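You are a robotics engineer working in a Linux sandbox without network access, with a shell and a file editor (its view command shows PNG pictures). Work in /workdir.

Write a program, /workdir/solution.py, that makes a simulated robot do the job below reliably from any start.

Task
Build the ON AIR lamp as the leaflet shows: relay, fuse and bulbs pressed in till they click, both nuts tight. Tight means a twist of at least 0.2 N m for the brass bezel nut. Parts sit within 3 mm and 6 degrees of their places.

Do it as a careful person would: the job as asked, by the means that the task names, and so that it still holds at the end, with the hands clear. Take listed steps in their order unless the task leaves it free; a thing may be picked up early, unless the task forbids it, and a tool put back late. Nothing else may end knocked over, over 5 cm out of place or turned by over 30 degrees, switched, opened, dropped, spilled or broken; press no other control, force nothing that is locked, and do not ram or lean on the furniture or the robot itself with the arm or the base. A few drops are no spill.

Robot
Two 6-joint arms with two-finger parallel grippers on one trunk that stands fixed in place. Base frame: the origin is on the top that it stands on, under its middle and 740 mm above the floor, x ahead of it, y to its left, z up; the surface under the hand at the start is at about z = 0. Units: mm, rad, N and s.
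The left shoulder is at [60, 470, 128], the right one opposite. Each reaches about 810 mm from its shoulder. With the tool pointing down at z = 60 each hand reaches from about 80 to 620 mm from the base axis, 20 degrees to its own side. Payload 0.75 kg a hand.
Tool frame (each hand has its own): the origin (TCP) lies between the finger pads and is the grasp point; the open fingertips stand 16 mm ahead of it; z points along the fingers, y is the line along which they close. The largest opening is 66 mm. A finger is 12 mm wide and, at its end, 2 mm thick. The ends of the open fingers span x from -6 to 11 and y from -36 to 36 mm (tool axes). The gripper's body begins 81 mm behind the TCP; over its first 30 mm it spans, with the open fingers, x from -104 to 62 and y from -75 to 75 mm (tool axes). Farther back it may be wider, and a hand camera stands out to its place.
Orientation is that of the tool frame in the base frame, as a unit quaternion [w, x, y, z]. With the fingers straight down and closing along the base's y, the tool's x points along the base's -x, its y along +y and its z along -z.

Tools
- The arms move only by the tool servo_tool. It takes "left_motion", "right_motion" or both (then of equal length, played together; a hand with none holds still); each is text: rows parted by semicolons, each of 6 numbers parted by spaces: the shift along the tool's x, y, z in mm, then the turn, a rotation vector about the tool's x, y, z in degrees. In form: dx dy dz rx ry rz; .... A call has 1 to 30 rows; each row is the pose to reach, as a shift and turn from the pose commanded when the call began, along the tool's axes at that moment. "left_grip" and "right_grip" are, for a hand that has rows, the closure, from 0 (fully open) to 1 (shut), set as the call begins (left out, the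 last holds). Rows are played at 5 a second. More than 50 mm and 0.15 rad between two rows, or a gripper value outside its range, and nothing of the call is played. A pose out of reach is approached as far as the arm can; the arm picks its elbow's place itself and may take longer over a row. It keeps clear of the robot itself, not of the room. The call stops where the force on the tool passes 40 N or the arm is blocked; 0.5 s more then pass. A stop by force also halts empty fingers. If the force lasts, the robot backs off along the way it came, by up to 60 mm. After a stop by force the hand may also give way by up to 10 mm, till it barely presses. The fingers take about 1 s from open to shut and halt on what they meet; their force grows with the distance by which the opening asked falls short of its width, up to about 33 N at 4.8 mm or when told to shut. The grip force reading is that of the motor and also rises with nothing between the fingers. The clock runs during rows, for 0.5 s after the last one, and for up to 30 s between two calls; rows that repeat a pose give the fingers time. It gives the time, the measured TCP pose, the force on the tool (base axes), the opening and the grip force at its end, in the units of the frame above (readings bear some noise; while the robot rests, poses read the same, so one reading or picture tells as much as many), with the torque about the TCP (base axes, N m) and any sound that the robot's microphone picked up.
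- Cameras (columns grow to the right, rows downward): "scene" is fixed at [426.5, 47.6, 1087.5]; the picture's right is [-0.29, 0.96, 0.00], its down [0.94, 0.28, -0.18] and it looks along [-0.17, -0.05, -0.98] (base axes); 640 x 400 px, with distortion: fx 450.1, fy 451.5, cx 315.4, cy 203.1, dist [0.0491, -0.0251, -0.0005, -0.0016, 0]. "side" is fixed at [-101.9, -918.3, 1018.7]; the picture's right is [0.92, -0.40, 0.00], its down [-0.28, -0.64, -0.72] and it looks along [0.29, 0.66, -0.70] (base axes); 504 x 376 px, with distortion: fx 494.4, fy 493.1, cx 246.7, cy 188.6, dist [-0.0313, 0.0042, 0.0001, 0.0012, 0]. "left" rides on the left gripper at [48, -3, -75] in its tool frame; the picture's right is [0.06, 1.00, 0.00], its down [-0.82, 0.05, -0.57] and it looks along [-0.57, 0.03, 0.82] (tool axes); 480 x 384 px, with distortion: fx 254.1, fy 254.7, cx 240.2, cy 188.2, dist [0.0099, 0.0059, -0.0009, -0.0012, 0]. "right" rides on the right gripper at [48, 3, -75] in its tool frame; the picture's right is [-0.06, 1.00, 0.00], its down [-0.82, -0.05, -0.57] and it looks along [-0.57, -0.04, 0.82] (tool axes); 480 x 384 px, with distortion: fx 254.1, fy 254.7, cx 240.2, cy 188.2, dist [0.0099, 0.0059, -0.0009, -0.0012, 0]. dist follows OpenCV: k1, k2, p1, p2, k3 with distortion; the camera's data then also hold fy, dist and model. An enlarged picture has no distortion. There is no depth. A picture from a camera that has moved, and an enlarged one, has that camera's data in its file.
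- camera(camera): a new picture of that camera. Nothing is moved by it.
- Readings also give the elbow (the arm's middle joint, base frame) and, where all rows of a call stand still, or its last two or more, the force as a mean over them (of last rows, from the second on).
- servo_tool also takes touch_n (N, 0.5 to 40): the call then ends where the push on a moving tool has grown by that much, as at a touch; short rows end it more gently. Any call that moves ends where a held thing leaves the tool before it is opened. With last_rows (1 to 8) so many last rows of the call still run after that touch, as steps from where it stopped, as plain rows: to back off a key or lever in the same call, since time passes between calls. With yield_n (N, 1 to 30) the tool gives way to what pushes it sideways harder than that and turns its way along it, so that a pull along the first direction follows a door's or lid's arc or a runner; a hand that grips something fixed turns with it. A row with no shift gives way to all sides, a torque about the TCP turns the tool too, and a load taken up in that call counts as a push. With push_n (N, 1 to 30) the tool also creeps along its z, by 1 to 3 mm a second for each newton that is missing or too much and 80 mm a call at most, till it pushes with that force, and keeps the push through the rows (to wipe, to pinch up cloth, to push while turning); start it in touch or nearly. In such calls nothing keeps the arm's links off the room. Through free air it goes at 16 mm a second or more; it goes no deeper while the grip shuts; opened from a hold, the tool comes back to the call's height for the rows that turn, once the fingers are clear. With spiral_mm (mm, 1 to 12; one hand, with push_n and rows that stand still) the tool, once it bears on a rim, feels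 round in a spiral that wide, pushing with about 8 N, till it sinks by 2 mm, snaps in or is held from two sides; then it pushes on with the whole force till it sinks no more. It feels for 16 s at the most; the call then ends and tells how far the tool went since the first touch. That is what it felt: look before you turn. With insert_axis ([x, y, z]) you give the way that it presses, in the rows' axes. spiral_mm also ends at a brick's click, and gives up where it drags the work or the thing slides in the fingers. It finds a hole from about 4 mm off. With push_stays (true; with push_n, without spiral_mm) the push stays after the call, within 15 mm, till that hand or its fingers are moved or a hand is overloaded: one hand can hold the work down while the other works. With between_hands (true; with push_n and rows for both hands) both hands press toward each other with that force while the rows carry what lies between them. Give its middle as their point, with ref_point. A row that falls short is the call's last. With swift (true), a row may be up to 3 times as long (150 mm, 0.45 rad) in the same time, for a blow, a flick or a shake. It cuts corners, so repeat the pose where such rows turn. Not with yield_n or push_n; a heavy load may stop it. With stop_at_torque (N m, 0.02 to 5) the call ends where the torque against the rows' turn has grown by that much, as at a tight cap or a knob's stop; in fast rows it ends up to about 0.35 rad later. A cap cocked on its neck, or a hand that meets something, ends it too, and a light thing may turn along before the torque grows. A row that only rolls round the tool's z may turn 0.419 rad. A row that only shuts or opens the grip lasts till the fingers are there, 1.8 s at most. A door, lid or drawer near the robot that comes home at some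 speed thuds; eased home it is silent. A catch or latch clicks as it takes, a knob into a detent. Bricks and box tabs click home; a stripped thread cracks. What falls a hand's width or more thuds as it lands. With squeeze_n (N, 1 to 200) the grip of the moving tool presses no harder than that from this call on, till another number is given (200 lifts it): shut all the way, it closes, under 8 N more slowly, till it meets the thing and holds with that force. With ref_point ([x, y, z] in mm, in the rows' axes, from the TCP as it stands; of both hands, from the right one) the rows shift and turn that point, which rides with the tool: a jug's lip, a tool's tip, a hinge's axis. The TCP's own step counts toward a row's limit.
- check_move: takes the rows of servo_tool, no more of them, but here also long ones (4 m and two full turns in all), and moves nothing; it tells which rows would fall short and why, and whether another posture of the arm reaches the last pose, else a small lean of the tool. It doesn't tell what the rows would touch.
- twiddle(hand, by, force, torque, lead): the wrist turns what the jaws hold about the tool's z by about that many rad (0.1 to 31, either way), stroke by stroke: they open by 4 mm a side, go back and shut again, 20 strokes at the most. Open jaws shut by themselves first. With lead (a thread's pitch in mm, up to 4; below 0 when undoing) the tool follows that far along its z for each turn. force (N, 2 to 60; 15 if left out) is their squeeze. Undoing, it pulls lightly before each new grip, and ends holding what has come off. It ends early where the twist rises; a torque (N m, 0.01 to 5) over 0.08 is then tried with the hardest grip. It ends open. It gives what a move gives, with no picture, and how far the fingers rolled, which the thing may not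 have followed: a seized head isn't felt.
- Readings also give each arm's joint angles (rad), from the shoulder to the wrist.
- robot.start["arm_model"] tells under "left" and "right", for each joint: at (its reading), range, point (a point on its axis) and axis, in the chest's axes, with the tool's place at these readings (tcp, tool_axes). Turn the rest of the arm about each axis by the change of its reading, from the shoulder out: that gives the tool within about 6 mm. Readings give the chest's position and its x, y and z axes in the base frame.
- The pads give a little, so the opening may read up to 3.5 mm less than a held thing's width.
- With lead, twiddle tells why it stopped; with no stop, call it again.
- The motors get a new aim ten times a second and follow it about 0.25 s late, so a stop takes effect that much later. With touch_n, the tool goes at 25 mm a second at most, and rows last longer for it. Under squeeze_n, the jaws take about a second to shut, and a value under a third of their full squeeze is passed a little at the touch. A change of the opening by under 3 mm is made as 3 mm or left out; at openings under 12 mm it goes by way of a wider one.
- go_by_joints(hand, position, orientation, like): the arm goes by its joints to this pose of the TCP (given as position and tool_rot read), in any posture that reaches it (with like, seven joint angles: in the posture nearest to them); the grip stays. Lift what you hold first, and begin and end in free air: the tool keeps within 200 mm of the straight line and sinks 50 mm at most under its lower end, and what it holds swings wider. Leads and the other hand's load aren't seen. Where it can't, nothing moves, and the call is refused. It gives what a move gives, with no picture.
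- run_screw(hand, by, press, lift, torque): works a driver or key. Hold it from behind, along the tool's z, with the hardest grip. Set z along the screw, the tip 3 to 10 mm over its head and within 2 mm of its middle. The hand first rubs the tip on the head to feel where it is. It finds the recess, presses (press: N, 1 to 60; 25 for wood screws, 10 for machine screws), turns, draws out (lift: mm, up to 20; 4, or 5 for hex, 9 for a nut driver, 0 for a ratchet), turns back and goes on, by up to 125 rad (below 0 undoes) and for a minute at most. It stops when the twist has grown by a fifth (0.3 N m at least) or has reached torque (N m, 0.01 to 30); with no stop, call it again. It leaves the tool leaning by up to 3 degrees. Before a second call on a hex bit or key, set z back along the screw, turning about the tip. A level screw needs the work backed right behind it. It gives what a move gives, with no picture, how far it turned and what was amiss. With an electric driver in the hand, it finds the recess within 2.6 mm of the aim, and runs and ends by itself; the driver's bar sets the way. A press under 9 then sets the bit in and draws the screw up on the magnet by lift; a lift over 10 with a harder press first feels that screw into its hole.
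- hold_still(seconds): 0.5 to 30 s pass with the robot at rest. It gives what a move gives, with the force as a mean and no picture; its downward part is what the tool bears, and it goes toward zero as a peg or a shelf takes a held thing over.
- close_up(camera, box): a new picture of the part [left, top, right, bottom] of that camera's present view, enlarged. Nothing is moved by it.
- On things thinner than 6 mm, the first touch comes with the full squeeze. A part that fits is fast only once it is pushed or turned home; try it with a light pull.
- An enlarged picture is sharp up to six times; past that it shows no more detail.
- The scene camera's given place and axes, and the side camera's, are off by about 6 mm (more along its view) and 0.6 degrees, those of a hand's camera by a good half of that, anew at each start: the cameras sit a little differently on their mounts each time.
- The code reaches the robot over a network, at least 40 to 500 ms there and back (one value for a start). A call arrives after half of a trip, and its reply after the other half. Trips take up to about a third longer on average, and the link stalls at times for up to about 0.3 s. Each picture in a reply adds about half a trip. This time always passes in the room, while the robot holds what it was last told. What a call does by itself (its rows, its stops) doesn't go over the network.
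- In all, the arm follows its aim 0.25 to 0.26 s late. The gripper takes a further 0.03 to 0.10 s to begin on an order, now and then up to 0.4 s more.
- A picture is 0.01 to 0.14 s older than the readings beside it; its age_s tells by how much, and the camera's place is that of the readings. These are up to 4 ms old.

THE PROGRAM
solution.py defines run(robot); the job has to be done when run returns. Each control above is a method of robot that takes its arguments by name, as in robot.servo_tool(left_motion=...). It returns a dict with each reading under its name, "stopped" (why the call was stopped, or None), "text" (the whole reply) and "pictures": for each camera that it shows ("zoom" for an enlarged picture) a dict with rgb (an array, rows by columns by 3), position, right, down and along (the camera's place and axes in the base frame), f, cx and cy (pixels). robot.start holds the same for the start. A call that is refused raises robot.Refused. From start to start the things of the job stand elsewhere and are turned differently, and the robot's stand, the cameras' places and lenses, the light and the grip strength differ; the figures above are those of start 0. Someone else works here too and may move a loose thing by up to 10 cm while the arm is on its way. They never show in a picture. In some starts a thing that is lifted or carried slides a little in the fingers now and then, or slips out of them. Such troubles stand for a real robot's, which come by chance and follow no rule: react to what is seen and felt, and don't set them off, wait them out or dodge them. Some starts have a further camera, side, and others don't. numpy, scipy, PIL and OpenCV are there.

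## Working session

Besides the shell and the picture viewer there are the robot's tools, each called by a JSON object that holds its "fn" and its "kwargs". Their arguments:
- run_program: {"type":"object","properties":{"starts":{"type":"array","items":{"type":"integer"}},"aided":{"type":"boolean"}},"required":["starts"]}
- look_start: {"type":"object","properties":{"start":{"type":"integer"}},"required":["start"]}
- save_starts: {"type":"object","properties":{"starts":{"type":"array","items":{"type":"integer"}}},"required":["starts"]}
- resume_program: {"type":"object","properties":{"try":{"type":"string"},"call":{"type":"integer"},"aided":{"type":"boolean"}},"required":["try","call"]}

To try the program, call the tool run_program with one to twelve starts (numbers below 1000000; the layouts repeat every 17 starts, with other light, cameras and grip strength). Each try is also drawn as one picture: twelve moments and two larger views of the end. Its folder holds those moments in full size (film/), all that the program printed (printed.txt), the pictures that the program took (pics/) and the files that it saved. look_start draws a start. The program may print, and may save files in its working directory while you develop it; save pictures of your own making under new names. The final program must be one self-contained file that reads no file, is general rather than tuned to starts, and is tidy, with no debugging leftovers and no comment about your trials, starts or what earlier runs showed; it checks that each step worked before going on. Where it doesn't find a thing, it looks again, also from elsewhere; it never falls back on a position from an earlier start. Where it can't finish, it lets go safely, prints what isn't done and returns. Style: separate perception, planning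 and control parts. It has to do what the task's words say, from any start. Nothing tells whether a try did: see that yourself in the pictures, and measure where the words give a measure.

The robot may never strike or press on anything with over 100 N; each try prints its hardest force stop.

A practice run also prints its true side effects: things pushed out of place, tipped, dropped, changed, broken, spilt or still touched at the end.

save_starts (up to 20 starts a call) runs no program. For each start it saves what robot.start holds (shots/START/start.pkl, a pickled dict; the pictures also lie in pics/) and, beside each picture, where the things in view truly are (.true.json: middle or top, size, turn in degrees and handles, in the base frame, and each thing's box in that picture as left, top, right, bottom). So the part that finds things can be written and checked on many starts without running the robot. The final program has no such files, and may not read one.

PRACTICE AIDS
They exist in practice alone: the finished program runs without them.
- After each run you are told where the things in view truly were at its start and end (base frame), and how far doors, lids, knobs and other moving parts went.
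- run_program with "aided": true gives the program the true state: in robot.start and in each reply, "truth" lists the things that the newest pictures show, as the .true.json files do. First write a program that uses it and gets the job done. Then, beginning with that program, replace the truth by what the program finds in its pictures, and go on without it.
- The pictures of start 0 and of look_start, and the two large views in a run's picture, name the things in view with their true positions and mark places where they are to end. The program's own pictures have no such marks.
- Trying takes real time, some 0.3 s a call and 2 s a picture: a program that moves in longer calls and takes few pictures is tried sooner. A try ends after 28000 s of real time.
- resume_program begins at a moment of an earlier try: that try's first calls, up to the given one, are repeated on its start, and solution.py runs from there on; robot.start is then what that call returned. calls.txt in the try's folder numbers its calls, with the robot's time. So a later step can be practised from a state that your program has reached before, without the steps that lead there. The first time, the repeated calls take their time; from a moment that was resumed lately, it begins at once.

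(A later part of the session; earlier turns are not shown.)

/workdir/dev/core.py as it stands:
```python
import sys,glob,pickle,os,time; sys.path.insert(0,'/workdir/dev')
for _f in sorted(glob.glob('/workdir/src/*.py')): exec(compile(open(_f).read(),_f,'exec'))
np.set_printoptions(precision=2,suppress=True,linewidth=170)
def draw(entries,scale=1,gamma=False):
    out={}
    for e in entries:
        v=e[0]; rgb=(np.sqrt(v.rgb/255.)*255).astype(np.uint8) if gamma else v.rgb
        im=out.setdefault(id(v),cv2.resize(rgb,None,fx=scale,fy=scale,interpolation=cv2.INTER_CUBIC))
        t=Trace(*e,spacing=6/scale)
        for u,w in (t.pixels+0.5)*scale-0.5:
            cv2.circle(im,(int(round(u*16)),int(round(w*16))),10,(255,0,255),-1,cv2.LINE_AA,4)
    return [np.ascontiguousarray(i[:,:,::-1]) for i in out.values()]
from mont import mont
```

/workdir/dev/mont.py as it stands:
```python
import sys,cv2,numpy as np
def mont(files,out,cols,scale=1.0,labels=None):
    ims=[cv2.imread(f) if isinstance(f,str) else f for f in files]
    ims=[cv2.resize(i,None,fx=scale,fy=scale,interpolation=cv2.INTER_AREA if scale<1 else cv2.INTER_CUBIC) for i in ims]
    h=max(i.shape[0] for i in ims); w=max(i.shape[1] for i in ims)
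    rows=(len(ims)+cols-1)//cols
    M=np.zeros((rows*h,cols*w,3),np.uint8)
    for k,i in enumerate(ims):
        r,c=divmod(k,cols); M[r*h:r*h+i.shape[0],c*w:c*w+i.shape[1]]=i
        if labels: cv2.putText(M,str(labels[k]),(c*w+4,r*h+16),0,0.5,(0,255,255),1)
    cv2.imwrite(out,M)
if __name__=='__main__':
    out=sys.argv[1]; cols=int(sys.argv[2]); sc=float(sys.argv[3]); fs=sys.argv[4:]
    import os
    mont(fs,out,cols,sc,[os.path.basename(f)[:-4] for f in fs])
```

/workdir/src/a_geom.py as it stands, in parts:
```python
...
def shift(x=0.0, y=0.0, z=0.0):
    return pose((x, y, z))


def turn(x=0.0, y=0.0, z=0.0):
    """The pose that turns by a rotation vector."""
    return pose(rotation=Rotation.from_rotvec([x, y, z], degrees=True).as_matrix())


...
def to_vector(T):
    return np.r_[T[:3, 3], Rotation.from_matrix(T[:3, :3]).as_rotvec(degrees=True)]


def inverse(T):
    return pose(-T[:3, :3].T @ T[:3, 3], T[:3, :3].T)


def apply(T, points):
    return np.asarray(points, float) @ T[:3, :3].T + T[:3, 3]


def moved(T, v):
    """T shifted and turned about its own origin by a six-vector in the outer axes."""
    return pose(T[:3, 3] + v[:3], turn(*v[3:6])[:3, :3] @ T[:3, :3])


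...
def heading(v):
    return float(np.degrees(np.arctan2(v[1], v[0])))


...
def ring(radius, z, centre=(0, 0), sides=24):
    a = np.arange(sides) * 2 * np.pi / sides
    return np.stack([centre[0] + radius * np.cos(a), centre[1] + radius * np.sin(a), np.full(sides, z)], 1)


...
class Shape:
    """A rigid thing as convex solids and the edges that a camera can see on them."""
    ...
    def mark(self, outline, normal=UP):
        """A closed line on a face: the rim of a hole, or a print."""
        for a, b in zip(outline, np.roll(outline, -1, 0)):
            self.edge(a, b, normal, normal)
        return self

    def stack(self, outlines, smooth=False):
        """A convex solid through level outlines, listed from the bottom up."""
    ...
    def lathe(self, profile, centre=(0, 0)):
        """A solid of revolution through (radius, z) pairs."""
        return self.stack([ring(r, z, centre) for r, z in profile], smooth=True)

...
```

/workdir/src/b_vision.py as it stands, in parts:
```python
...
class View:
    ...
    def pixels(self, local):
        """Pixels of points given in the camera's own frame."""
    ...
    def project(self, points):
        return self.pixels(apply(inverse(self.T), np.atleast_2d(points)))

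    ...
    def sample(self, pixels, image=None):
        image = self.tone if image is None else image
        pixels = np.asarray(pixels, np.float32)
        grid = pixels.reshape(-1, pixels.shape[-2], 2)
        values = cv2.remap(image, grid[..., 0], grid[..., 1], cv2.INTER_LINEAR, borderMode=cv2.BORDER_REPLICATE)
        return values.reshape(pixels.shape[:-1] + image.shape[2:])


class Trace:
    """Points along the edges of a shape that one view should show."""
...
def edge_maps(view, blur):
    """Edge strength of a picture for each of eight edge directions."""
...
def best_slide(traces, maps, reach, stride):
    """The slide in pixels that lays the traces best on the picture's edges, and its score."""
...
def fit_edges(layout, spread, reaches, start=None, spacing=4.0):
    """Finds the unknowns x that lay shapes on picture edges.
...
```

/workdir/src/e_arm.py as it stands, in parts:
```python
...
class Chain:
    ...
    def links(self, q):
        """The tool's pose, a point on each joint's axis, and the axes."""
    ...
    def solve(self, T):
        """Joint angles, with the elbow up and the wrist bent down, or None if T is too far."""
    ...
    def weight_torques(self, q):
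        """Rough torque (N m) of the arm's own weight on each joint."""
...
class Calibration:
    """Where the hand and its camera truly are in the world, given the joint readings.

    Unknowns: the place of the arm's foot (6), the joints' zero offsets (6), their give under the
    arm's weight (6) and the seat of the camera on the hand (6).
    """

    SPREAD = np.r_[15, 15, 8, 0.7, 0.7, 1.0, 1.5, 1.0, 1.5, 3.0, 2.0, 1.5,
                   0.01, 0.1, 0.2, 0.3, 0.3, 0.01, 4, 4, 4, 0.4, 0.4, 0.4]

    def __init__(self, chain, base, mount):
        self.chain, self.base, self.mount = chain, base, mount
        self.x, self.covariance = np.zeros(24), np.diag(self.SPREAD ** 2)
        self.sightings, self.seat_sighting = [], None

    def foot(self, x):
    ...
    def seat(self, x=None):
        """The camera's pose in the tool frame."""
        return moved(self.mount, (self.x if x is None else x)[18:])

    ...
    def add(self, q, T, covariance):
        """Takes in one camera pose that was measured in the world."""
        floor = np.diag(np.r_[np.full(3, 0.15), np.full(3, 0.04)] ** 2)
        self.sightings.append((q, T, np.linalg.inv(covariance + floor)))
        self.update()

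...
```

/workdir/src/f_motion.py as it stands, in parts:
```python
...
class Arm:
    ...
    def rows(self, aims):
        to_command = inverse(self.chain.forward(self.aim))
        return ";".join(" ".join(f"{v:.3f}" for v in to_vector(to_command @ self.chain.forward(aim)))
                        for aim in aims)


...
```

{"fn": "run_program", "kwargs": {"starts": [9,11], "aided": true}}

```text
start 9: the program ran to its end; ended at 771 s after 734 calls; force stops 0; side effects: none; picture: runs/014_start9/film.png
truly, at the start (base frame, mm): white reflector grid middle [370.0, 35.0, 32.0], turned -90.0 degrees; red letter lens middle [229.0, -375.0, 18.0], turned -167.0 degrees; red letter lens middle [165.0, -115.0, 16.0], turned -170.0 degrees; red letter lens middle [210.0, 270.0, 21.0], turned 23.0 degrees; red letter lens middle [448.0, 481.0, 11.0], turned -133.0 degrees; red letter lens middle [273.0, 364.0, 21.0], turned -69.0 degrees; black lamp bezel middle [463.0, 35.0, 22.0], turned -90.0 degrees; blue tally relay middle [367.0, 299.0, 19.0], turned -99.0 degrees; orange fuse carrier middle [406.0, -171.0, 17.0], turned -39.0 degrees; push-in bulb middle [388.0, 388.0, 19.0], turned -126.0 degrees; push-in bulb middle [492.0, 334.0, 19.0], turned 152.0 degrees; push-in bulb middle [374.0, 459.0, 9.0], turned -133.0 degrees; push-in bulb middle [337.0, -203.0, 19.0], turned 84.0 degrees; push-in bulb middle [329.0, -288.0, 19.0], turned -42.0 degrees; brass bezel nut middle [487.0, -190.0, 17.0], turned -131.0 degrees; brass bezel nut middle [402.0, -284.0, 17.0], turned 145.0 degrees
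truly, at the end (base frame, mm): white reflector grid middle [370.0, 35.0, 32.0], turned -90.0 degrees; red letter lens middle [229.0, -375.0, 18.0], turned -167.0 degrees; red letter lens middle [165.0, -115.0, 16.0], turned -170.0 degrees; red letter lens middle [210.0, 270.0, 21.0], turned 23.0 degrees; red letter lens middle [448.0, 481.0, 11.0], turned -133.0 degrees; red letter lens middle [273.0, 364.0, 21.0], turned -69.0 degrees; black lamp bezel middle [463.0, 35.0, 22.0], turned -90.0 degrees; blue tally relay middle [367.0, 299.0, 19.0], turned -99.0 degrees; orange fuse carrier middle [406.0, -171.0, 17.0], turned -39.0 degrees; push-in bulb middle [388.0, 388.0, 19.0], turned -126.0 degrees; push-in bulb middle [492.0, 334.0, 19.0], turned 152.0 degrees; push-in bulb middle [374.0, 459.0, 9.0], turned -133.0 degrees; push-in bulb middle [337.0, -203.0, 19.0], turned 84.0 degrees; push-in bulb middle [329.0, -288.0, 19.0], turned -42.0 degrees; brass bezel nut middle [487.0, -190.0, 17.0], turned -131.0 degrees; brass bezel nut middle [402.0, -284.0, 17.0], turned 145.0 degrees
board [242.44  30.88   0.     0.     0.     0.  ] [-1.49 -0.19  6.32 -0.01 -0.37 -0.32] 0.9534686971235194 8 [-243.96  -29.22    0.      0.      0.     -0.32]
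left 17.3/5.66(0.71) 12.7/0.78(0.78) 2.4/0.13(0.74) 0.8/0.25(0.81) 0.7/0.09(0.90) 0.2/0.09(0.82) 0.7/0.20(0.73) 0.1/0.05(0.89)
   [-14.16  -3.55  -1.74   0.06   0.4    0.5    0.18  -0.18  -0.12  -0.18   0.84   5.03   0.    -0.01  -0.05   0.09   0.01   0.     1.2    1.74  -0.33  -0.04   0.1   -0.37]
pred [0.3 0.3 0.6 0.1 0.5 0.4 0.3 0.2 0.5 0.3 0.3 0.3 0.1 0.1 0.3 0.2 0.5 0.5 0.3 0.1 0.3 0.3]
right 16.5/6.81(0.71) 8.3/2.96(0.44) 9.2/0.28(0.71) 6.2/1.81(0.76) 2.2/0.36(0.89) 0.2/0.22(0.81) 0.3/0.17(0.78) 0.3/0.11(0.87)
   [-15.07  -4.96  -1.78  -0.08  -0.01  -0.19   0.61   0.05  -0.47  -0.62   0.06   6.73   0.     0.02  -0.05  -0.02  -0.     0.    -0.76  -2.01  -2.31  -0.14   0.     0.5 ]
pred [1.  0.5 0.2 0.5 0.5 0.3 0.1 0.5 0.4 0.1 0.1 0.1 0.2 0.2 0.2 0.4 0.2 0.2 0.3 0.1 0.4 0.4]
[2.86 0.43] [8.   0.62]

start 11: the program ran to its end; ended at 793 s after 651 calls; force stops 0; side effects: none; picture: runs/014_start11/film.png
truly, at the start (base frame, mm): white reflector grid middle [370.0, 35.0, 32.0], turned -90.0 degrees; red letter lens middle [167.0, -253.0, 17.0], turned -36.0 degrees; red letter lens middle [189.0, -334.0, 21.0], turned 116.0 degrees; red letter lens middle [157.0, 276.0, 13.0], turned -92.0 degrees; red letter lens middle [321.0, 443.0, 19.0], turned -18.0 degrees; red letter lens middle [214.0, 381.0, 21.0], turned 28.0 degrees; black lamp bezel middle [463.0, 35.0, 22.0], turned -90.0 degrees; blue tally relay middle [441.0, 254.0, 19.0], turned -152.0 degrees; orange fuse carrier middle [380.0, -314.0, 17.0], turned 132.0 degrees; push-in bulb middle [480.0, 392.0, 19.0], turned 46.0 degrees; push-in bulb middle [459.0, 468.0, 9.0], turned -148.0 degrees; push-in bulb middle [391.0, 378.0, 19.0], turned -36.0 degrees; push-in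 bulb middle [490.0, -331.0, 19.0], turned -129.0 degrees; push-in bulb middle [305.0, -269.0, 19.0], turned -21.0 degrees; brass bezel nut middle [411.0, -244.0, 17.0], turned -152.0 degrees; brass bezel nut middle [499.0, -239.0, 17.0], turned -136.0 degrees
truly, at the end (base frame, mm): white reflector grid middle [370.0, 35.0, 32.0], turned -90.0 degrees; red letter lens middle [167.0, -253.0, 17.0], turned -36.0 degrees; red letter lens middle [189.0, -334.0, 21.0], turned 116.0 degrees; red letter lens middle [157.0, 276.0, 13.0], turned -92.0 degrees; red letter lens middle [321.0, 443.0, 19.0], turned -18.0 degrees; red letter lens middle [214.0, 381.0, 21.0], turned 28.0 degrees; black lamp bezel middle [463.0, 35.0, 22.0], turned -90.0 degrees; blue tally relay middle [441.0, 254.0, 19.0], turned -152.0 degrees; orange fuse carrier middle [380.0, -314.0, 17.0], turned 132.0 degrees; push-in bulb middle [480.0, 392.0, 19.0], turned 46.0 degrees; push-in bulb middle [459.0, 468.0, 9.0], turned -148.0 degrees; push-in bulb middle [391.0, 378.0, 19.0], turned -36.0 degrees; push-in bulb middle [490.0, -331.0, 19.0], turned -129.0 degrees; push-in bulb middle [305.0, -269.0, 19.0], turned -21.0 degrees; brass bezel nut middle [411.0, -244.0, 17.0], turned -152.0 degrees; brass bezel nut middle [499.0, -239.0, 17.0], turned -136.0 degrees
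board [261.04  34.37   0.     0.     0.     0.  ] [  7.84  -0.41 -19.89   0.08  -0.11   0.22] 0.9731072785735165 7 [-253.02  -36.12    0.      0.      0.      0.22]
left 15.2/2.70(0.69) 5.3/0.24(0.77) 2.3/0.22(0.73) 0.3/0.22(0.80) 0.6/0.16(0.90) 0.2/0.11(0.82) 0.3/0.19(0.73) 0.3/0.09(0.90)
   [-10.15   3.08  -0.62   0.08  -0.05   0.36  -0.12   0.13  -0.02   1.82  -1.84  -1.72   0.     0.01  -0.09  -0.09  -0.11   0.     1.19   1.01  -0.23   0.    -0.11   0.11]
pred [0.1 0.4 0.2 0.3 0.2 0.1 0.5 0.3 0.3 0.1 0.3 0.4 0.5 0.2 0.5 0.3 0.3]
right 3.7/5.67(0.68) 14.9/0.35(0.72) 2.3/0.25(0.70) 0.8/0.48(0.78) 0.8/0.13(0.86) 0.7/0.16(0.82) 0.4/0.19(0.81) 0.2/0.15(0.87)
   [-5.93  1.53 -1.53 -0.26  0.01 -0.06  0.42  0.17 -0.12 -1.97  1.09 -4.01  0.   -0.01 -0.02 -0.06 -0.05  0.   -1.6   4.1   0.27  0.16 -0.14 -0.32]
pred [0.6 0.2 0.2 0.4 0.2 0.6 0.6 0.3 0.3 0.2 0.2 0.3 0.1 0.5 0.4 0.4 0.2 0.3 0.3]
[2.18 0.42] [10.    0.63]
```

```bash
cd /workdir; sed -i 's/SPREAD = np.r_\[15, 15, 8, 0.7, 0.7, 1.0, 1.5, 1.0, 1.5, 3.0, 2.0, 1.5,/SPREAD = np.r_[15, 15, 8, 0.5, 0.5, 1.0, 1.0, 0.7, 1.0, 2.5, 2.0, 4.0,/' src/e_arm.py; cat > dev/pl.py <<'E'
from core import *
import core, __main__
def load(r):
    P=pickle.load(open(f'/workdir/runs/{r}/parts.pkl','rb'))
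    for v in P['tiles']+[P['full']]+[u for d in P['data'] for w in d[4] for u in w[:2]]:
        v.tone=cv2.GaussianBlur(np.sqrt(v.rgb.astype(np.float32)+4),(0,0),0.7)
    return P
E
cat > dev/t3.py <<'E'
from pl import *
P=load('014_start9'); ims=[];lab=[]
for name,p,t,h,views in P['data']:
    print(name,p,h,len(views))
done=set()
for name,p,t,h,views in P['data']:
    if name in done or len(views)<3: continue
    done.add(name)
    for w in views[:3]: ims.append(w[1].rgb[:,:,::-1]); lab.append(name)
mont(ims,'view/a.png',6,0.62,lab)
T=[t for r in ('014_start9','014_start11') for t in load(r)['trails']]
ch={'left':P['cal'][0].chain,'right':P['cal'][1].chain}
for j in range(6):
    A=np.array([[1,ch[h].weight_torques(q)[j],w[j]] for h,q,w,d,l in T if w[j]*d[j]>0.003]); b=np.degrees([l[j] for h,q,w,d,l in T if w[j]*d[j]>0.003])
    x=np.linalg.solve(A.T@A+1e-3*np.eye(3),A.T@b); print(j,len(b),x,np.std(b-A@x).round(2),A[:,1].std().round(2))
E
python3 dev/t3.py
```

```text
red letter lens [-50. 235.  21.] left 3
red letter lens [188. 446.  11.] left 3
red letter lens [ 13. 329.  21.] left 3
blue tally relay [107. 264.  19.] left 3
push-in bulb [128. 353.  19.] left 3
stud [  0. 158.  75.] left 4
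rail [190.  96.  14.] left 3
red letter lens [ -31. -410.   18.] right 0
red letter lens [ -95. -150.   16.] right 4
orange fuse carrier [ 146. -206.   17.] right 4
push-in bulb [  77. -238.   19.] right 4
brass bezel nut [ 227. -225.   17.] right 4
stud [   0. -158.   75.] right 4
rail [190. -96.  14.] right 2
0 135 [0.02 0.   0.1 ] 0.14 0.0
1 267 [ 0.02 -0.16  0.61] 0.21 1.77
2 268 [ 0.34 -0.23  0.38] 0.27 0.17
3 230 [ 0.01 -0.53  0.1 ] 0.15 0.18
4 271 [ 0.01 -0.18  0.18] 0.25 0.13
5 264 [0.07 0.   0.17] 0.24 0.0
```

View /workdir/view/a.png

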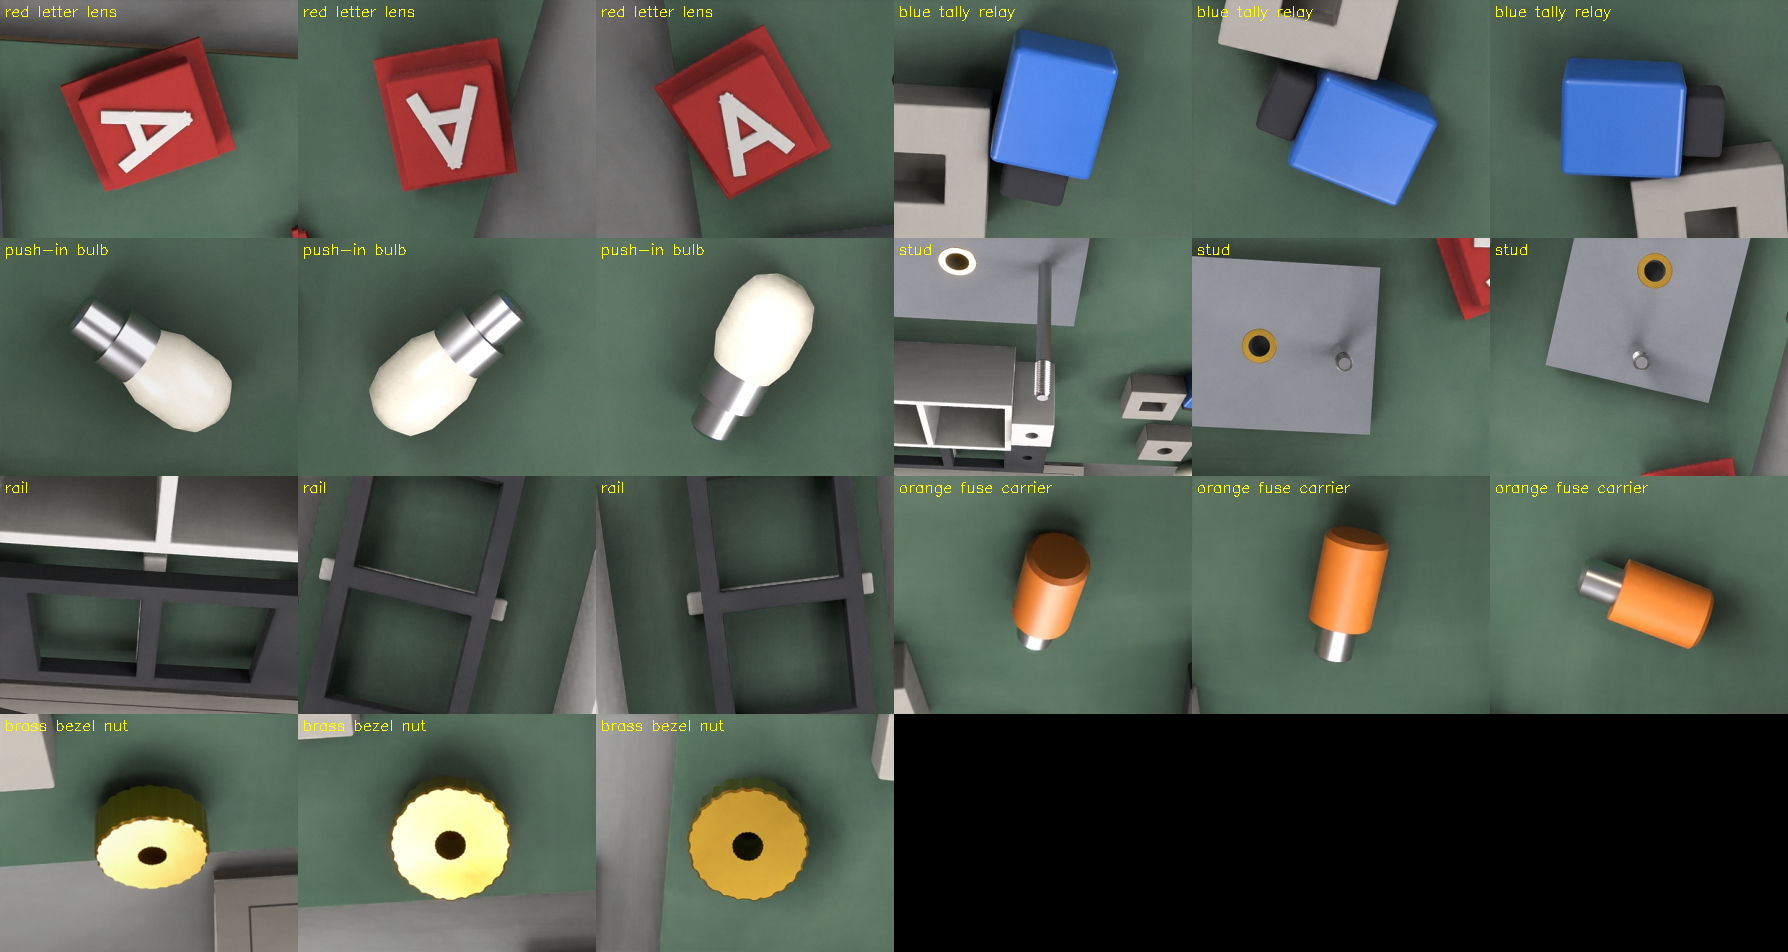

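```bash
cd /workdir; cat > dev/ba2.py <<'E'
from pl import *
from functools import lru_cache
def bulb(d):
    return Shape().lathe([(d.rs-d.ch,0),(d.rs,d.ch),(d.rs,d.ls)]).lathe([(d.rc,d.ls),(d.rc,d.lc)]).lathe([(d.r0,d.lc),(d.r1,d.z1),(d.r2,d.z2),(d.r3,d.z3),(d.r4,d.z4),(0.5,d.L)])
def fuse(d):
    return Shape().lathe([(d.rs-d.ch,0),(d.rs,d.ch),(d.rs,d.ls)]).lathe([(d.rb,d.ls),(d.rb,d.L-d.c2),(d.rb-d.c2,d.L)])
def relay(d):
    return Shape().box(d.px,d.py,0,d.ls).box(d.bx,d.by,d.ls,d.L)
def nut(d):
    return Shape().lathe([(d.r,0),(d.r,d.L)]).mark(ring(d.rh,d.L))
def lens(d):
    return Shape().box(d.sx,d.sy,0,d.z1).box(d.fx,d.fy,d.z1,d.z2).box(d.tx,d.ty,d.z2,d.L)
K={'bulb':(bulb,dict(rs=4.5,ch=.6,ls=8,rc=6.5,lc=16,r0=6.3,r1=8.8,z1=22,r2=9,z2=29,r3=7.5,z3=35,r4=4,z4=38,L=39),19.5),
'fuse':(fuse,dict(rs=4,ch=.6,ls=8,rb=7,L=29,c2=1),14.5),'relay':(relay,dict(px=4.8,py=6.8,ls=8,bx=8.5,by=11,L=35),17.5),
'nut':(nut,dict(r=12.7,L=13,rh=3.2),6.5),'lens':(lens,dict(sx=24,sy=21,z1=6,fx=27.5,fy=23.5,z2=9,tx=22,ty=20,L=21),10.7)}
@lru_cache(500)
def build(kind,t):
    class d: pass
    for n,v in zip(K[kind][1],t): setattr(d,n,v)
    return K[kind][0](d)
def pose_items(kind,runs):
    base=tuple(K[kind][1].values()); sh=build(kind,base); mid=K[kind][2]; items=[]
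    for r in runs:
        for name,p,t,h,views in load(r)['data']:
            if kind not in name or len(views)<2: continue
            vs=[w[1] for w in views]; maps=[edge_maps(v,3) for v in vs]; c=[]
            for yaw in range(0,360 if kind!='nut' else 1,10):
                T=shift(*p)@turn(z=yaw)@turn(y=90 if kind in('bulb','fuse','relay') else 0)@shift(0,0,-mid)
                c.append((sum(best_slide([Trace(v,sh,inverse(v.T)@T)],m,12,2)[1] for v,m in zip(vs,maps)),T))
            c.sort(key=lambda e:-e[0]); best=None
            for sc,T in c[:4]:
                C=T@shift(0,0,mid)
                f=fit_edges(lambda x:[(v,sh,inverse(v.T)@moved(C,x)@shift(0,0,-mid),()) for v in vs],[3,3,3,12,12,12],[25,18,12,9,6,4])
                if best is None or f.support>best[0]: best=(f.support,moved(C,f.x)@shift(0,0,-mid))
            print(kind,r,t['centre'],t['yaw'],t['tilt'],round(best[0],2),apply(best[1],[0,0,mid])-p,best[1][:3,2],heading(best[1][:3,0]))
            items.append((vs,best[1]))
    return items
if __name__=='__main__':
  ims=[]; res={}
  for kind in sys.argv[1:]:
    items=pose_items(kind,('014_start9','014_start11')); base=np.array(list(K[kind][1].values()),float); n=len(base)
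    def layout(x):
        sh=build(kind,tuple(base+x[:n]))
        return [(v,sh,inverse(v.T)@moved(T,x[n+6*k:n+6*k+6]),()) for k,(vs,T) in enumerate(items) for v in vs]
    f=fit_edges(layout,np.r_[np.full(n,1.5),np.tile([2,2,2,5,5,5],len(items))],[12,9,7,5,4,3,3],spacing=6)
    print(kind,f.support,{k:round(float(v),2) for k,v in zip(K[kind][1],base+f.x[:n])})
    L=layout(f.x); ims+=draw(L[:3]+L[-1:],gamma=True)
    res[kind]=[(vs,moved(T,f.x[n+6*k:n+6*k+6])) for k,(vs,T) in enumerate(items)]
  mont(ims,'view/a.png',4,0.8)
  pickle.dump(res,open('dev/items_%s.pkl'%sys.argv[1],'wb'))
E
time python3 dev/ba2.py bulb fuse relay nut
```

```text
bulb 014_start9 [388.0, 388.0, 19.0] -126.0 90 0.65 [0.78 1.11 1.12] [ 0.57  0.82 -0.02] 172.34557987737168
bulb 014_start9 [337.0, -203.0, 19.0] 84.0 90 0.56 [-0.55 -0.62  1.06] [-0.11 -0.99 -0.01] 160.24291223560803
bulb 014_start11 [480.0, 392.0, 19.0] 46.0 90 0.68 [-0.26 -1.21  1.19] [-0.73 -0.69 -0.02] -27.962397743289166
bulb 014_start11 [490.0, -331.0, 19.0] -129.0 90 0.53 [-0.24  0.78  0.78] [0.63 0.77 0.01] 88.44456178356114
bulb 0.6910755148741419 {'rs': 4.64, 'ch': -0.01, 'ls': 7.98, 'rc': 6.97, 'lc': 15.98, 'r0': 6.96, 'r1': 9.06, 'z1': 21.13, 'r2': 9.07, 'z2': 30.99, 'r3': 7.33, 'z3': 35.54, 'r4': 3.6, 'z4': 38.04, 'L': 38.65}
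fuse 014_start9 [406.0, -171.0, 17.0] -39.0 90 0.59 [-0.12  0.19  0.74] [-0.97  0.26  0.02] 86.28109691849016
fuse 014_start11 [380.0, -314.0, 17.0] 132.0 90 0.59 [-0.26 -0.16  0.48] [ 0.04 -1.    0.  ] -0.4243158842176044
fuse 0.7682926829268293 {'rs': 4.45, 'ch': 0.99, 'ls': 8.55, 'rb': 7.05, 'L': 28.69, 'c2': 1.07}
relay 014_start9 [367.0, 299.0, 19.0] -99.0 90 0.46 [ 0.15  0.03 -0.41] [-0.99  0.16  0.  ] -141.63742356287904
relay 014_start11 [441.0, 254.0, 19.0] -152.0 90 0.47 [-0.57  0.41 -0.  ] [-0.48  0.88 -0.01] -132.5849402867596
relay 0.6063760572543917 {'px': 4.34, 'py': 6.88, 'ls': 8.95, 'bx': 8.23, 'by': 10.78, 'L': 34.73}
nut 014_start9 [487.0, -190.0, 17.0] -131.0 0 0.62 [-0.04  0.06 -0.34] [0.02 0.   1.  ] -2.38148771025824
nut 014_start11 [411.0, -244.0, 17.0] -152.0 0 0.58 [ 0.17 -0.06 -0.39] [0.01 0.01 1.  ] 6.254598654680676
nut 0.6112376613515565 {'r': 12.56, 'L': 12.79, 'rh': 3.23}
real	0m16.392s
user	0m16.329s
sys	0m0.700s
```

View /workdir/view/a.png

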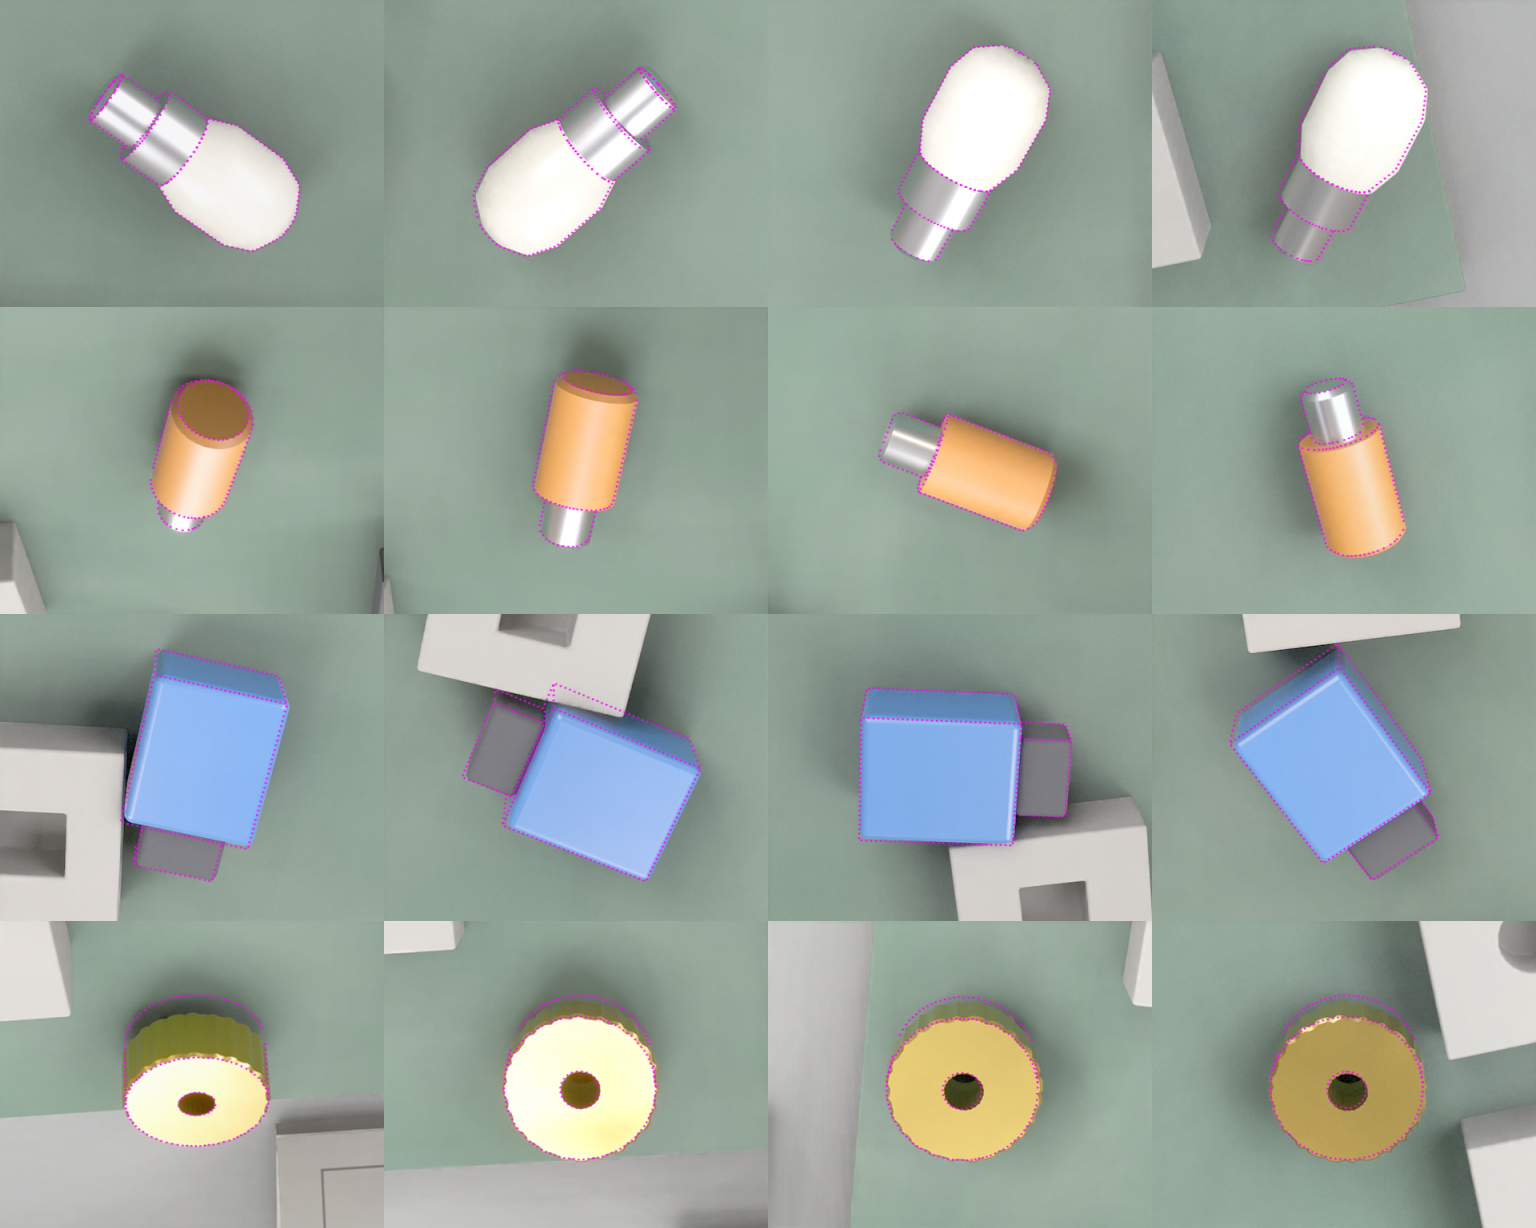

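```bash
cd /workdir; python3 dev/ba2.py lens; cat > dev/t3.py <<'E'
from pl import *
I=pickle.load(open('dev/items_lens.pkl','rb'))['lens']; ims=[]
for vs,T in I:
    g=np.arange(-26,26,0.16); X,Y=np.meshgrid(-g,-g,indexing='ij')
    P=apply(T,np.stack([X.ravel(),Y.ravel(),np.full(X.size,21.3)],1))
    v=max(vs,key=lambda v:-v.T[:3,2]@T[:3,2])
    im=v.sample(v.project(P).reshape(X.shape+(2,)),v.rgb)[:,:,::-1].copy()
    for k in range(-20,21,5):
        c=int((26-k)/0.16); cv2.line(im,(c,0),(c,8),(0,255,255),1); cv2.line(im,(0,c),(8,c),(0,255,255),1)
    ims.append(im)
mont(ims,'view/b.png',5)
a=cv2.imread('view/a.png'); b=cv2.imread('view/b.png'); W=max(a.shape[1],b.shape[1])
cv2.imwrite('view/a.png',np.vstack([np.pad(i,((0,0),(0,W-i.shape[1]),(0,0))) for i in (a,b)]))
E
python3 dev/t3.py
```

```text
lens 014_start9 [210.0, 270.0, 21.0] 23.0 0 0.5 [ 0.14  0.11 -0.54] [ 0.07 -0.02  1.  ] -66.31206241408617
lens 014_start9 [448.0, 481.0, 11.0] -133.0 0 0.54 [-0.22  0.05 -0.66] [-0.01 -0.    1.  ] 137.0115906134592
lens 014_start9 [273.0, 364.0, 21.0] -69.0 0 0.48 [ 0.21  0.11 -1.03] [ 0.09 -0.04  0.99] 21.546465686973974
lens 014_start9 [165.0, -115.0, 16.0] -170.0 14 0.5 [ 0.28  0.06 -0.2 ] [-0.2   0.    0.98] 99.63593573562716
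lens 014_start11 [157.0, 276.0, 13.0] -92.0 5 0.56 [ 0.55  0.29 -0.8 ] [-0.04  0.03  1.  ] -1.6122893496072297
lens 014_start11 [321.0, 443.0, 19.0] -18.0 17 0.47 [ 0.61 -0.38 -2.26] [0.06 0.34 0.94] 70.28087642380497
lens 014_start11 [167.0, -253.0, 17.0] -36.0 13 0.45 [ 1.08  0.22 -1.31] [-0.13 -0.01  0.99] 55.62555400988998
lens 0.7293474384880542 {'sx': 24.02, 'sy': 20.32, 'z1': 9.17, 'fx': 27.6, 'fy': 23.52, 'z2': 9.4, 'tx': 20.75, 'ty': 18.77, 'L': 20.9}
```

View /workdir/view/a.png

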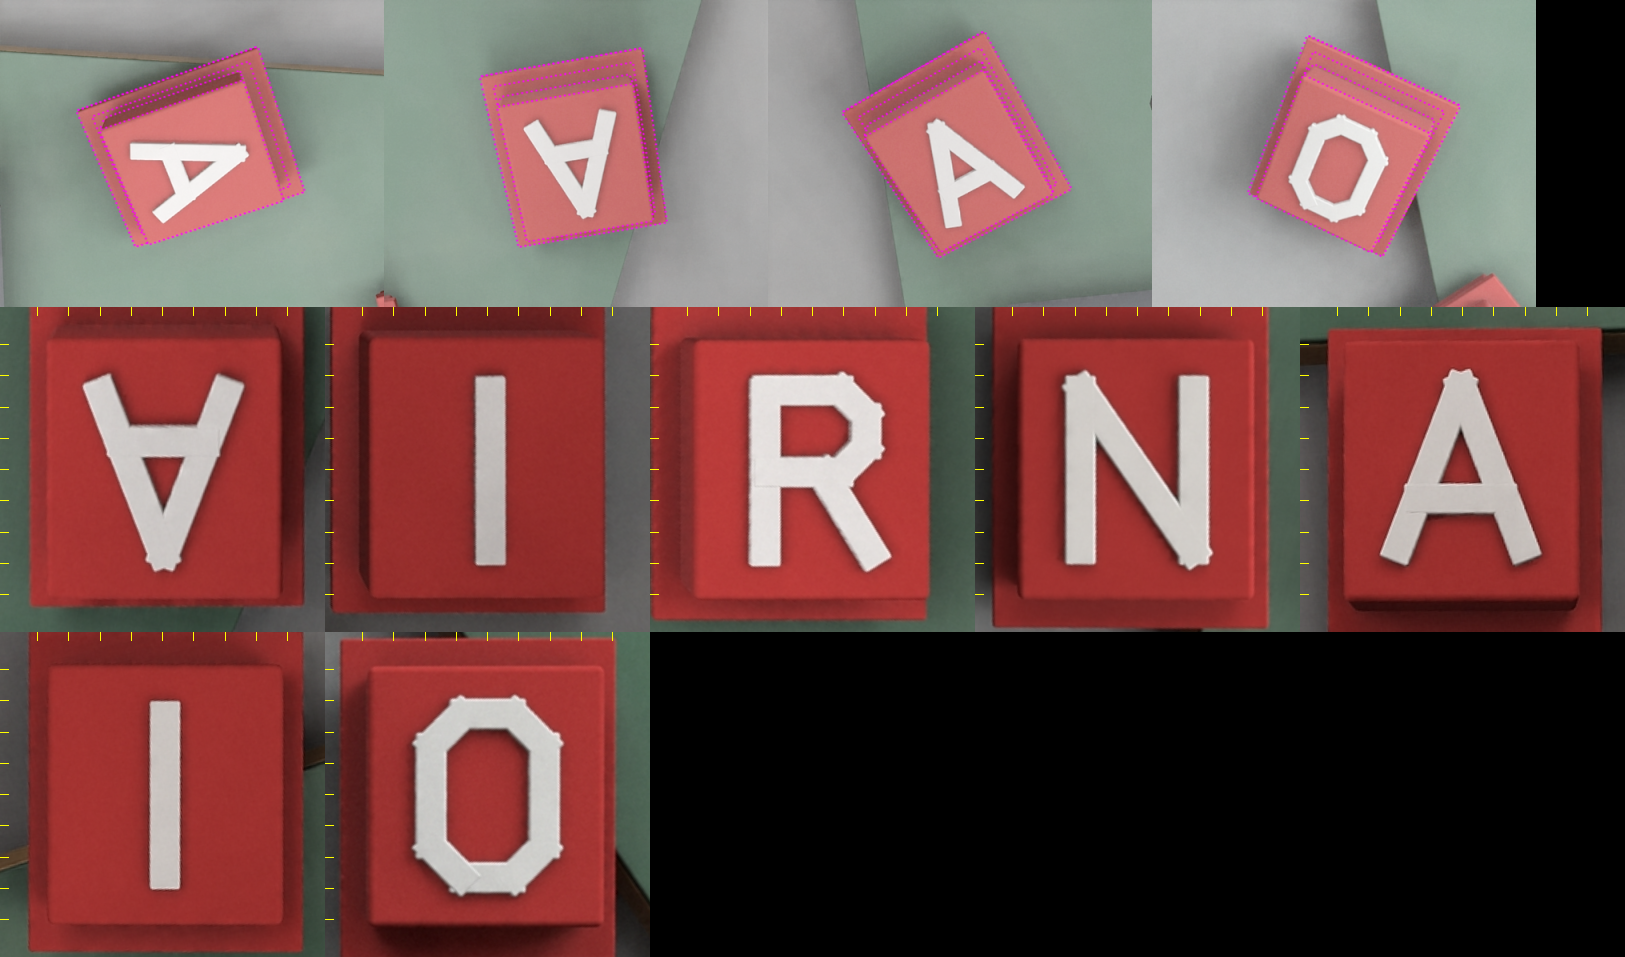

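```bash
cd /workdir; cat > dev/t3.py <<'E'
from pl import *
import re
P=load('014_start9'); ims=[]
d=P['data'][4]; v=d[4][1][0]; cal=P['cal'][0]; seat=cal.seat(); print(to_vector(seat))
im=cv2.resize((np.sqrt(v.rgb/255.)*255).astype(np.uint8),None,fx=2,fy=2,interpolation=cv2.INTER_CUBIC)[:,:,::-1].copy()
for y in (33,-33):
  for x,z in ((6,16),(-6,16),(6,0),(-6,0),(6,-16),(-6,-16),(6,-32),(-6,-32),(6,-48),(-6,-48)):
    u=(v.pixels(apply(inverse(seat),[[x,y,z]]))[0]+.5)*2-.5; cv2.circle(im,tuple(int(round(k)) for k in u),2,(0,0,255) if x>0 else (0,255,255),-1)
ims.append(im)
for d in P['data']:
    if d[0]=='stud' and d[3]=='left':
        z=d[4][0][1]; im=cv2.resize(z.rgb,None,fx=2,fy=2,interpolation=cv2.INTER_CUBIC)[:,:,::-1].copy()
        for h in (26,70,75,80,85,90,95):
            u=(z.project([[0,158,h]])[0]+.5)*2-.5; cv2.circle(im,tuple(int(round(k)) for k in u),2,(0,0,255),-1); cv2.putText(im,str(h),(int(u[0])+25,int(u[1])+4),0,0.4,(0,0,255))
        ims.append(im)
mont(ims,'view/a.png',2)
for r in ('014_start9','014_start11'):
    C=pickle.load(open(f'runs/{r}/check.pkl','rb'))
    import collections
    print(collections.Counter(re.sub(r'[-\d.]+','#',c[2])[:150] for c in C).most_common(5))
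E
python3 dev/t3.py
```

```text
[ 49.36  -1.39 -74.58 -28.19 -26.28  83.22]
[('every row is in reach', 176), ("left hand would fall short: row # (row #: the arm would meet the robot's body; short by # mm and # rad; no clear posture reaches the last pose from he", 35), ('left hand would fall short: row # (row #: joint # at its end (# is at the shoulder); short by # mm and # rad; another posture of the arm reaches the l', 27), ("left hand would fall short: row #, # (row #: the arm would meet the robot's body; short by # mm and # rad; no clear posture reaches the last pose from", 13), ('left hand would fall short: row #, # (row #: joint # at its end (# is at the shoulder); short by # mm and # rad; another posture of the arm reaches th', 5)]
[('every row is in reach', 172), ("left hand would fall short: row # (row #: the arm would meet the robot's body; short by # mm and # rad; no clear posture reaches the last pose from he", 38), ('left hand would fall short: row # (row #: joint # at its end (# is at the shoulder); short by # mm and # rad; another posture of the arm reaches the l', 29), ("left hand would fall short: row #, # (row #: the arm would meet the robot's body; short by # mm and # rad; no clear posture reaches the last pose from", 8), ('left hand would fall short: row # (row #: joint # at its end (# is at the shoulder); short by # mm and # rad; no clear posture reaches the last pose f', 5)]
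```

View /workdir/view/a.png

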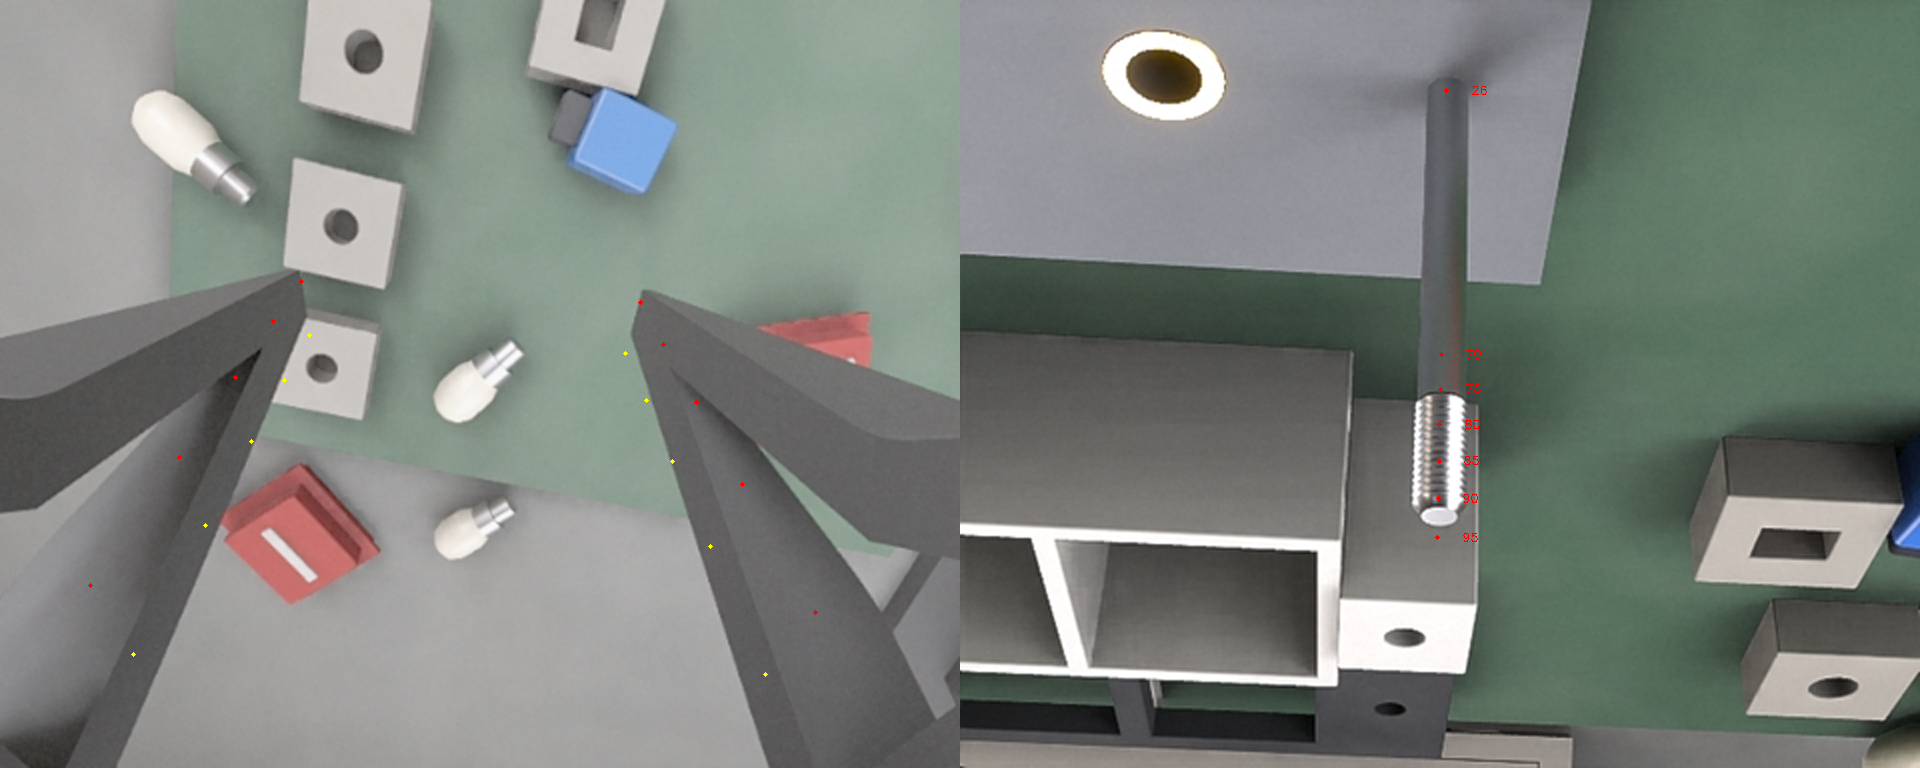

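```bash
cd /workdir; cat > dev/t3.py <<'E'
from pl import *
ims=[]
for r in ('014_start9','014_start11'):
  P=load(r)
  for k,h in enumerate(('left','right')):
    vs=[w[0] for d in P['data'] if d[3]==h for w in d[4]]; seat=P['cal'][k].seat()
    v=vs[0]; med=np.median([np.sqrt(u.rgb/255.)*255 for u in vs],0).astype(np.uint8)
    for y in (33,-33):
        X,Z=np.meshgrid(np.arange(35,-25,-.25),np.arange(22,-60,-.25))
        im=v.sample(v.pixels(apply(inverse(seat),np.stack([X.ravel(),np.full(X.size,y),Z.ravel()],1))).reshape(X.shape+(2,)),med)[:,:,::-1].copy()
        im=np.clip((im.astype(float)-40)*1.6,0,255).astype(np.uint8)
        for x in range(-20,31,10):
            for z in (16,0,-16,-32,-48): cv2.circle(im,(int((35-x)*4),int((22-z)*4)),1,(0,0,255) if x or z else (0,255,0),-1)
        ims.append(im)
mont(ims,'view/a.png',8)
ch=P['cal'][0].chain; rows=[]
for r in ('014_start9','014_start11'):
    for q,T,t in pickle.load(open(f'runs/{r}/check.pkl','rb')):
        if 'at its end' in t: continue
        bad="robot's body" in t
        pts=apply(T,[[x,y,z] for x,ys,z in ((0,35,16),(25,75,-90),(-15,75,-90),(62,20,-90),(-122,40,-100),(-122,40,-143),(-70,40,-100),(0,40,-150),(0,30,-200)) for y in (-ys,0,ys)])
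        _,J,_=ch.links(q); fore=np.linspace(J[2],J[3],8)
        ds=np.linalg.norm(pts[:,:2]-ch.shoulder[:2],axis=1); dp=np.linalg.norm(pts[:,:2],axis=1)
        rows.append((bad,ds.min(),pts[ds.argmin(),2],dp.min(),pts[dp.argmin(),2],np.linalg.norm(fore[:,:2],axis=1).min(),np.degrees(q[2]),np.degrees(q[4]),np.linalg.norm(J[3,:2]-ch.shoulder[:2])))
R=np.array(rows); B=R[R[:,0]==1]; G=R[R[:,0]==0]
n=B[B[:,1]<B[:,3]]; print('near base, bad:',len(n)); print(n[np.argsort(-n[:,1])][:9].round(0)); g=G[G[:,1]<G[:,3]]; print('good'); print(g[np.argsort(g[:,1])][:5].round(0))
n=B[B[:,1]>=B[:,3]]; print('near pole, bad:',len(n)); print(n[np.argsort(-np.minimum(n[:,3],n[:,5]-30))][:8].round(0)); g=G[G[:,1]>=G[:,3]]; print('good'); print(g[np.argsort(g[:,3])][:5].round(0))
E
python3 dev/t3.py
```

```text
near base, bad: 72
[[  1. 108.  78. 275.  46. 458. 152.  73. 202.]
 [  1. 103. 190. 486.  83. 437. 166.  23. 118.]
 [  1. 102.  79. 407.  79. 484. 133.  99. 290.]
 [  1. 102. 215. 346. 199. 362. 146.  78. 221.]
 [  1.  96.  90. 459.  24. 560. 148.  77. 222.]
 [  1.  95. 152. 440. 214. 456. 148.  71. 195.]
 [  1.  93.  65. 525.  93. 505. 160.  53. 160.]
 [  1.  93. 136. 319. 198. 465. 150.  67. 193.]
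 [  1.  93. 107. 382. 194. 399. 152.  62. 193.]]
good
[[  0.  33. 229. 371. 186. 460. 149.  66. 152.]
 [  0.  36. 193. 287. 183. 350. 150.  69. 138.]
 [  0.  45. 172. 250.  64. 440. 175.  59.  73.]
 [  0.  60. 130. 282. 130. 340. 159.  72. 135.]
 [  0.  63. 183. 304. 173. 369. 149.  65. 153.]]
near pole, bad: 25
[[  1. 332. 115.  27. 132.  85.  98.  89. 441.]
 [  1. 313.  79.  21.  79. 112. 116.  51. 366.]
 [  1. 332.  94.  20.  20.  76. 102.  78. 426.]
 [  1. 273.  35.  20. 143.  50.  92. 110. 462.]
 [  1. 306. 149.  20.  56.  54. 100.  94. 427.]
 [  1. 444. 143.  22.  64.  49.  62.  97. 546.]
 [  1. 361. 140.  18.  64. 101. 114.  32. 377.]
 [  1. 355. 107.  18.  45.  47.  96.  72. 444.]]
good
[[  0. 425. 164.  18. 145.  23.  76.  71. 492.]
 [  0. 342. 119.  21. 119.  96. 111.  58. 382.]
 [  0. 290. 170.  24. 121.  91. 107.  77. 389.]
 [  0. 322. 163.  27. 173. 138. 103.  64. 397.]
 [  0. 367. 109.  29. 169.  72. 106.  49. 402.]]
```

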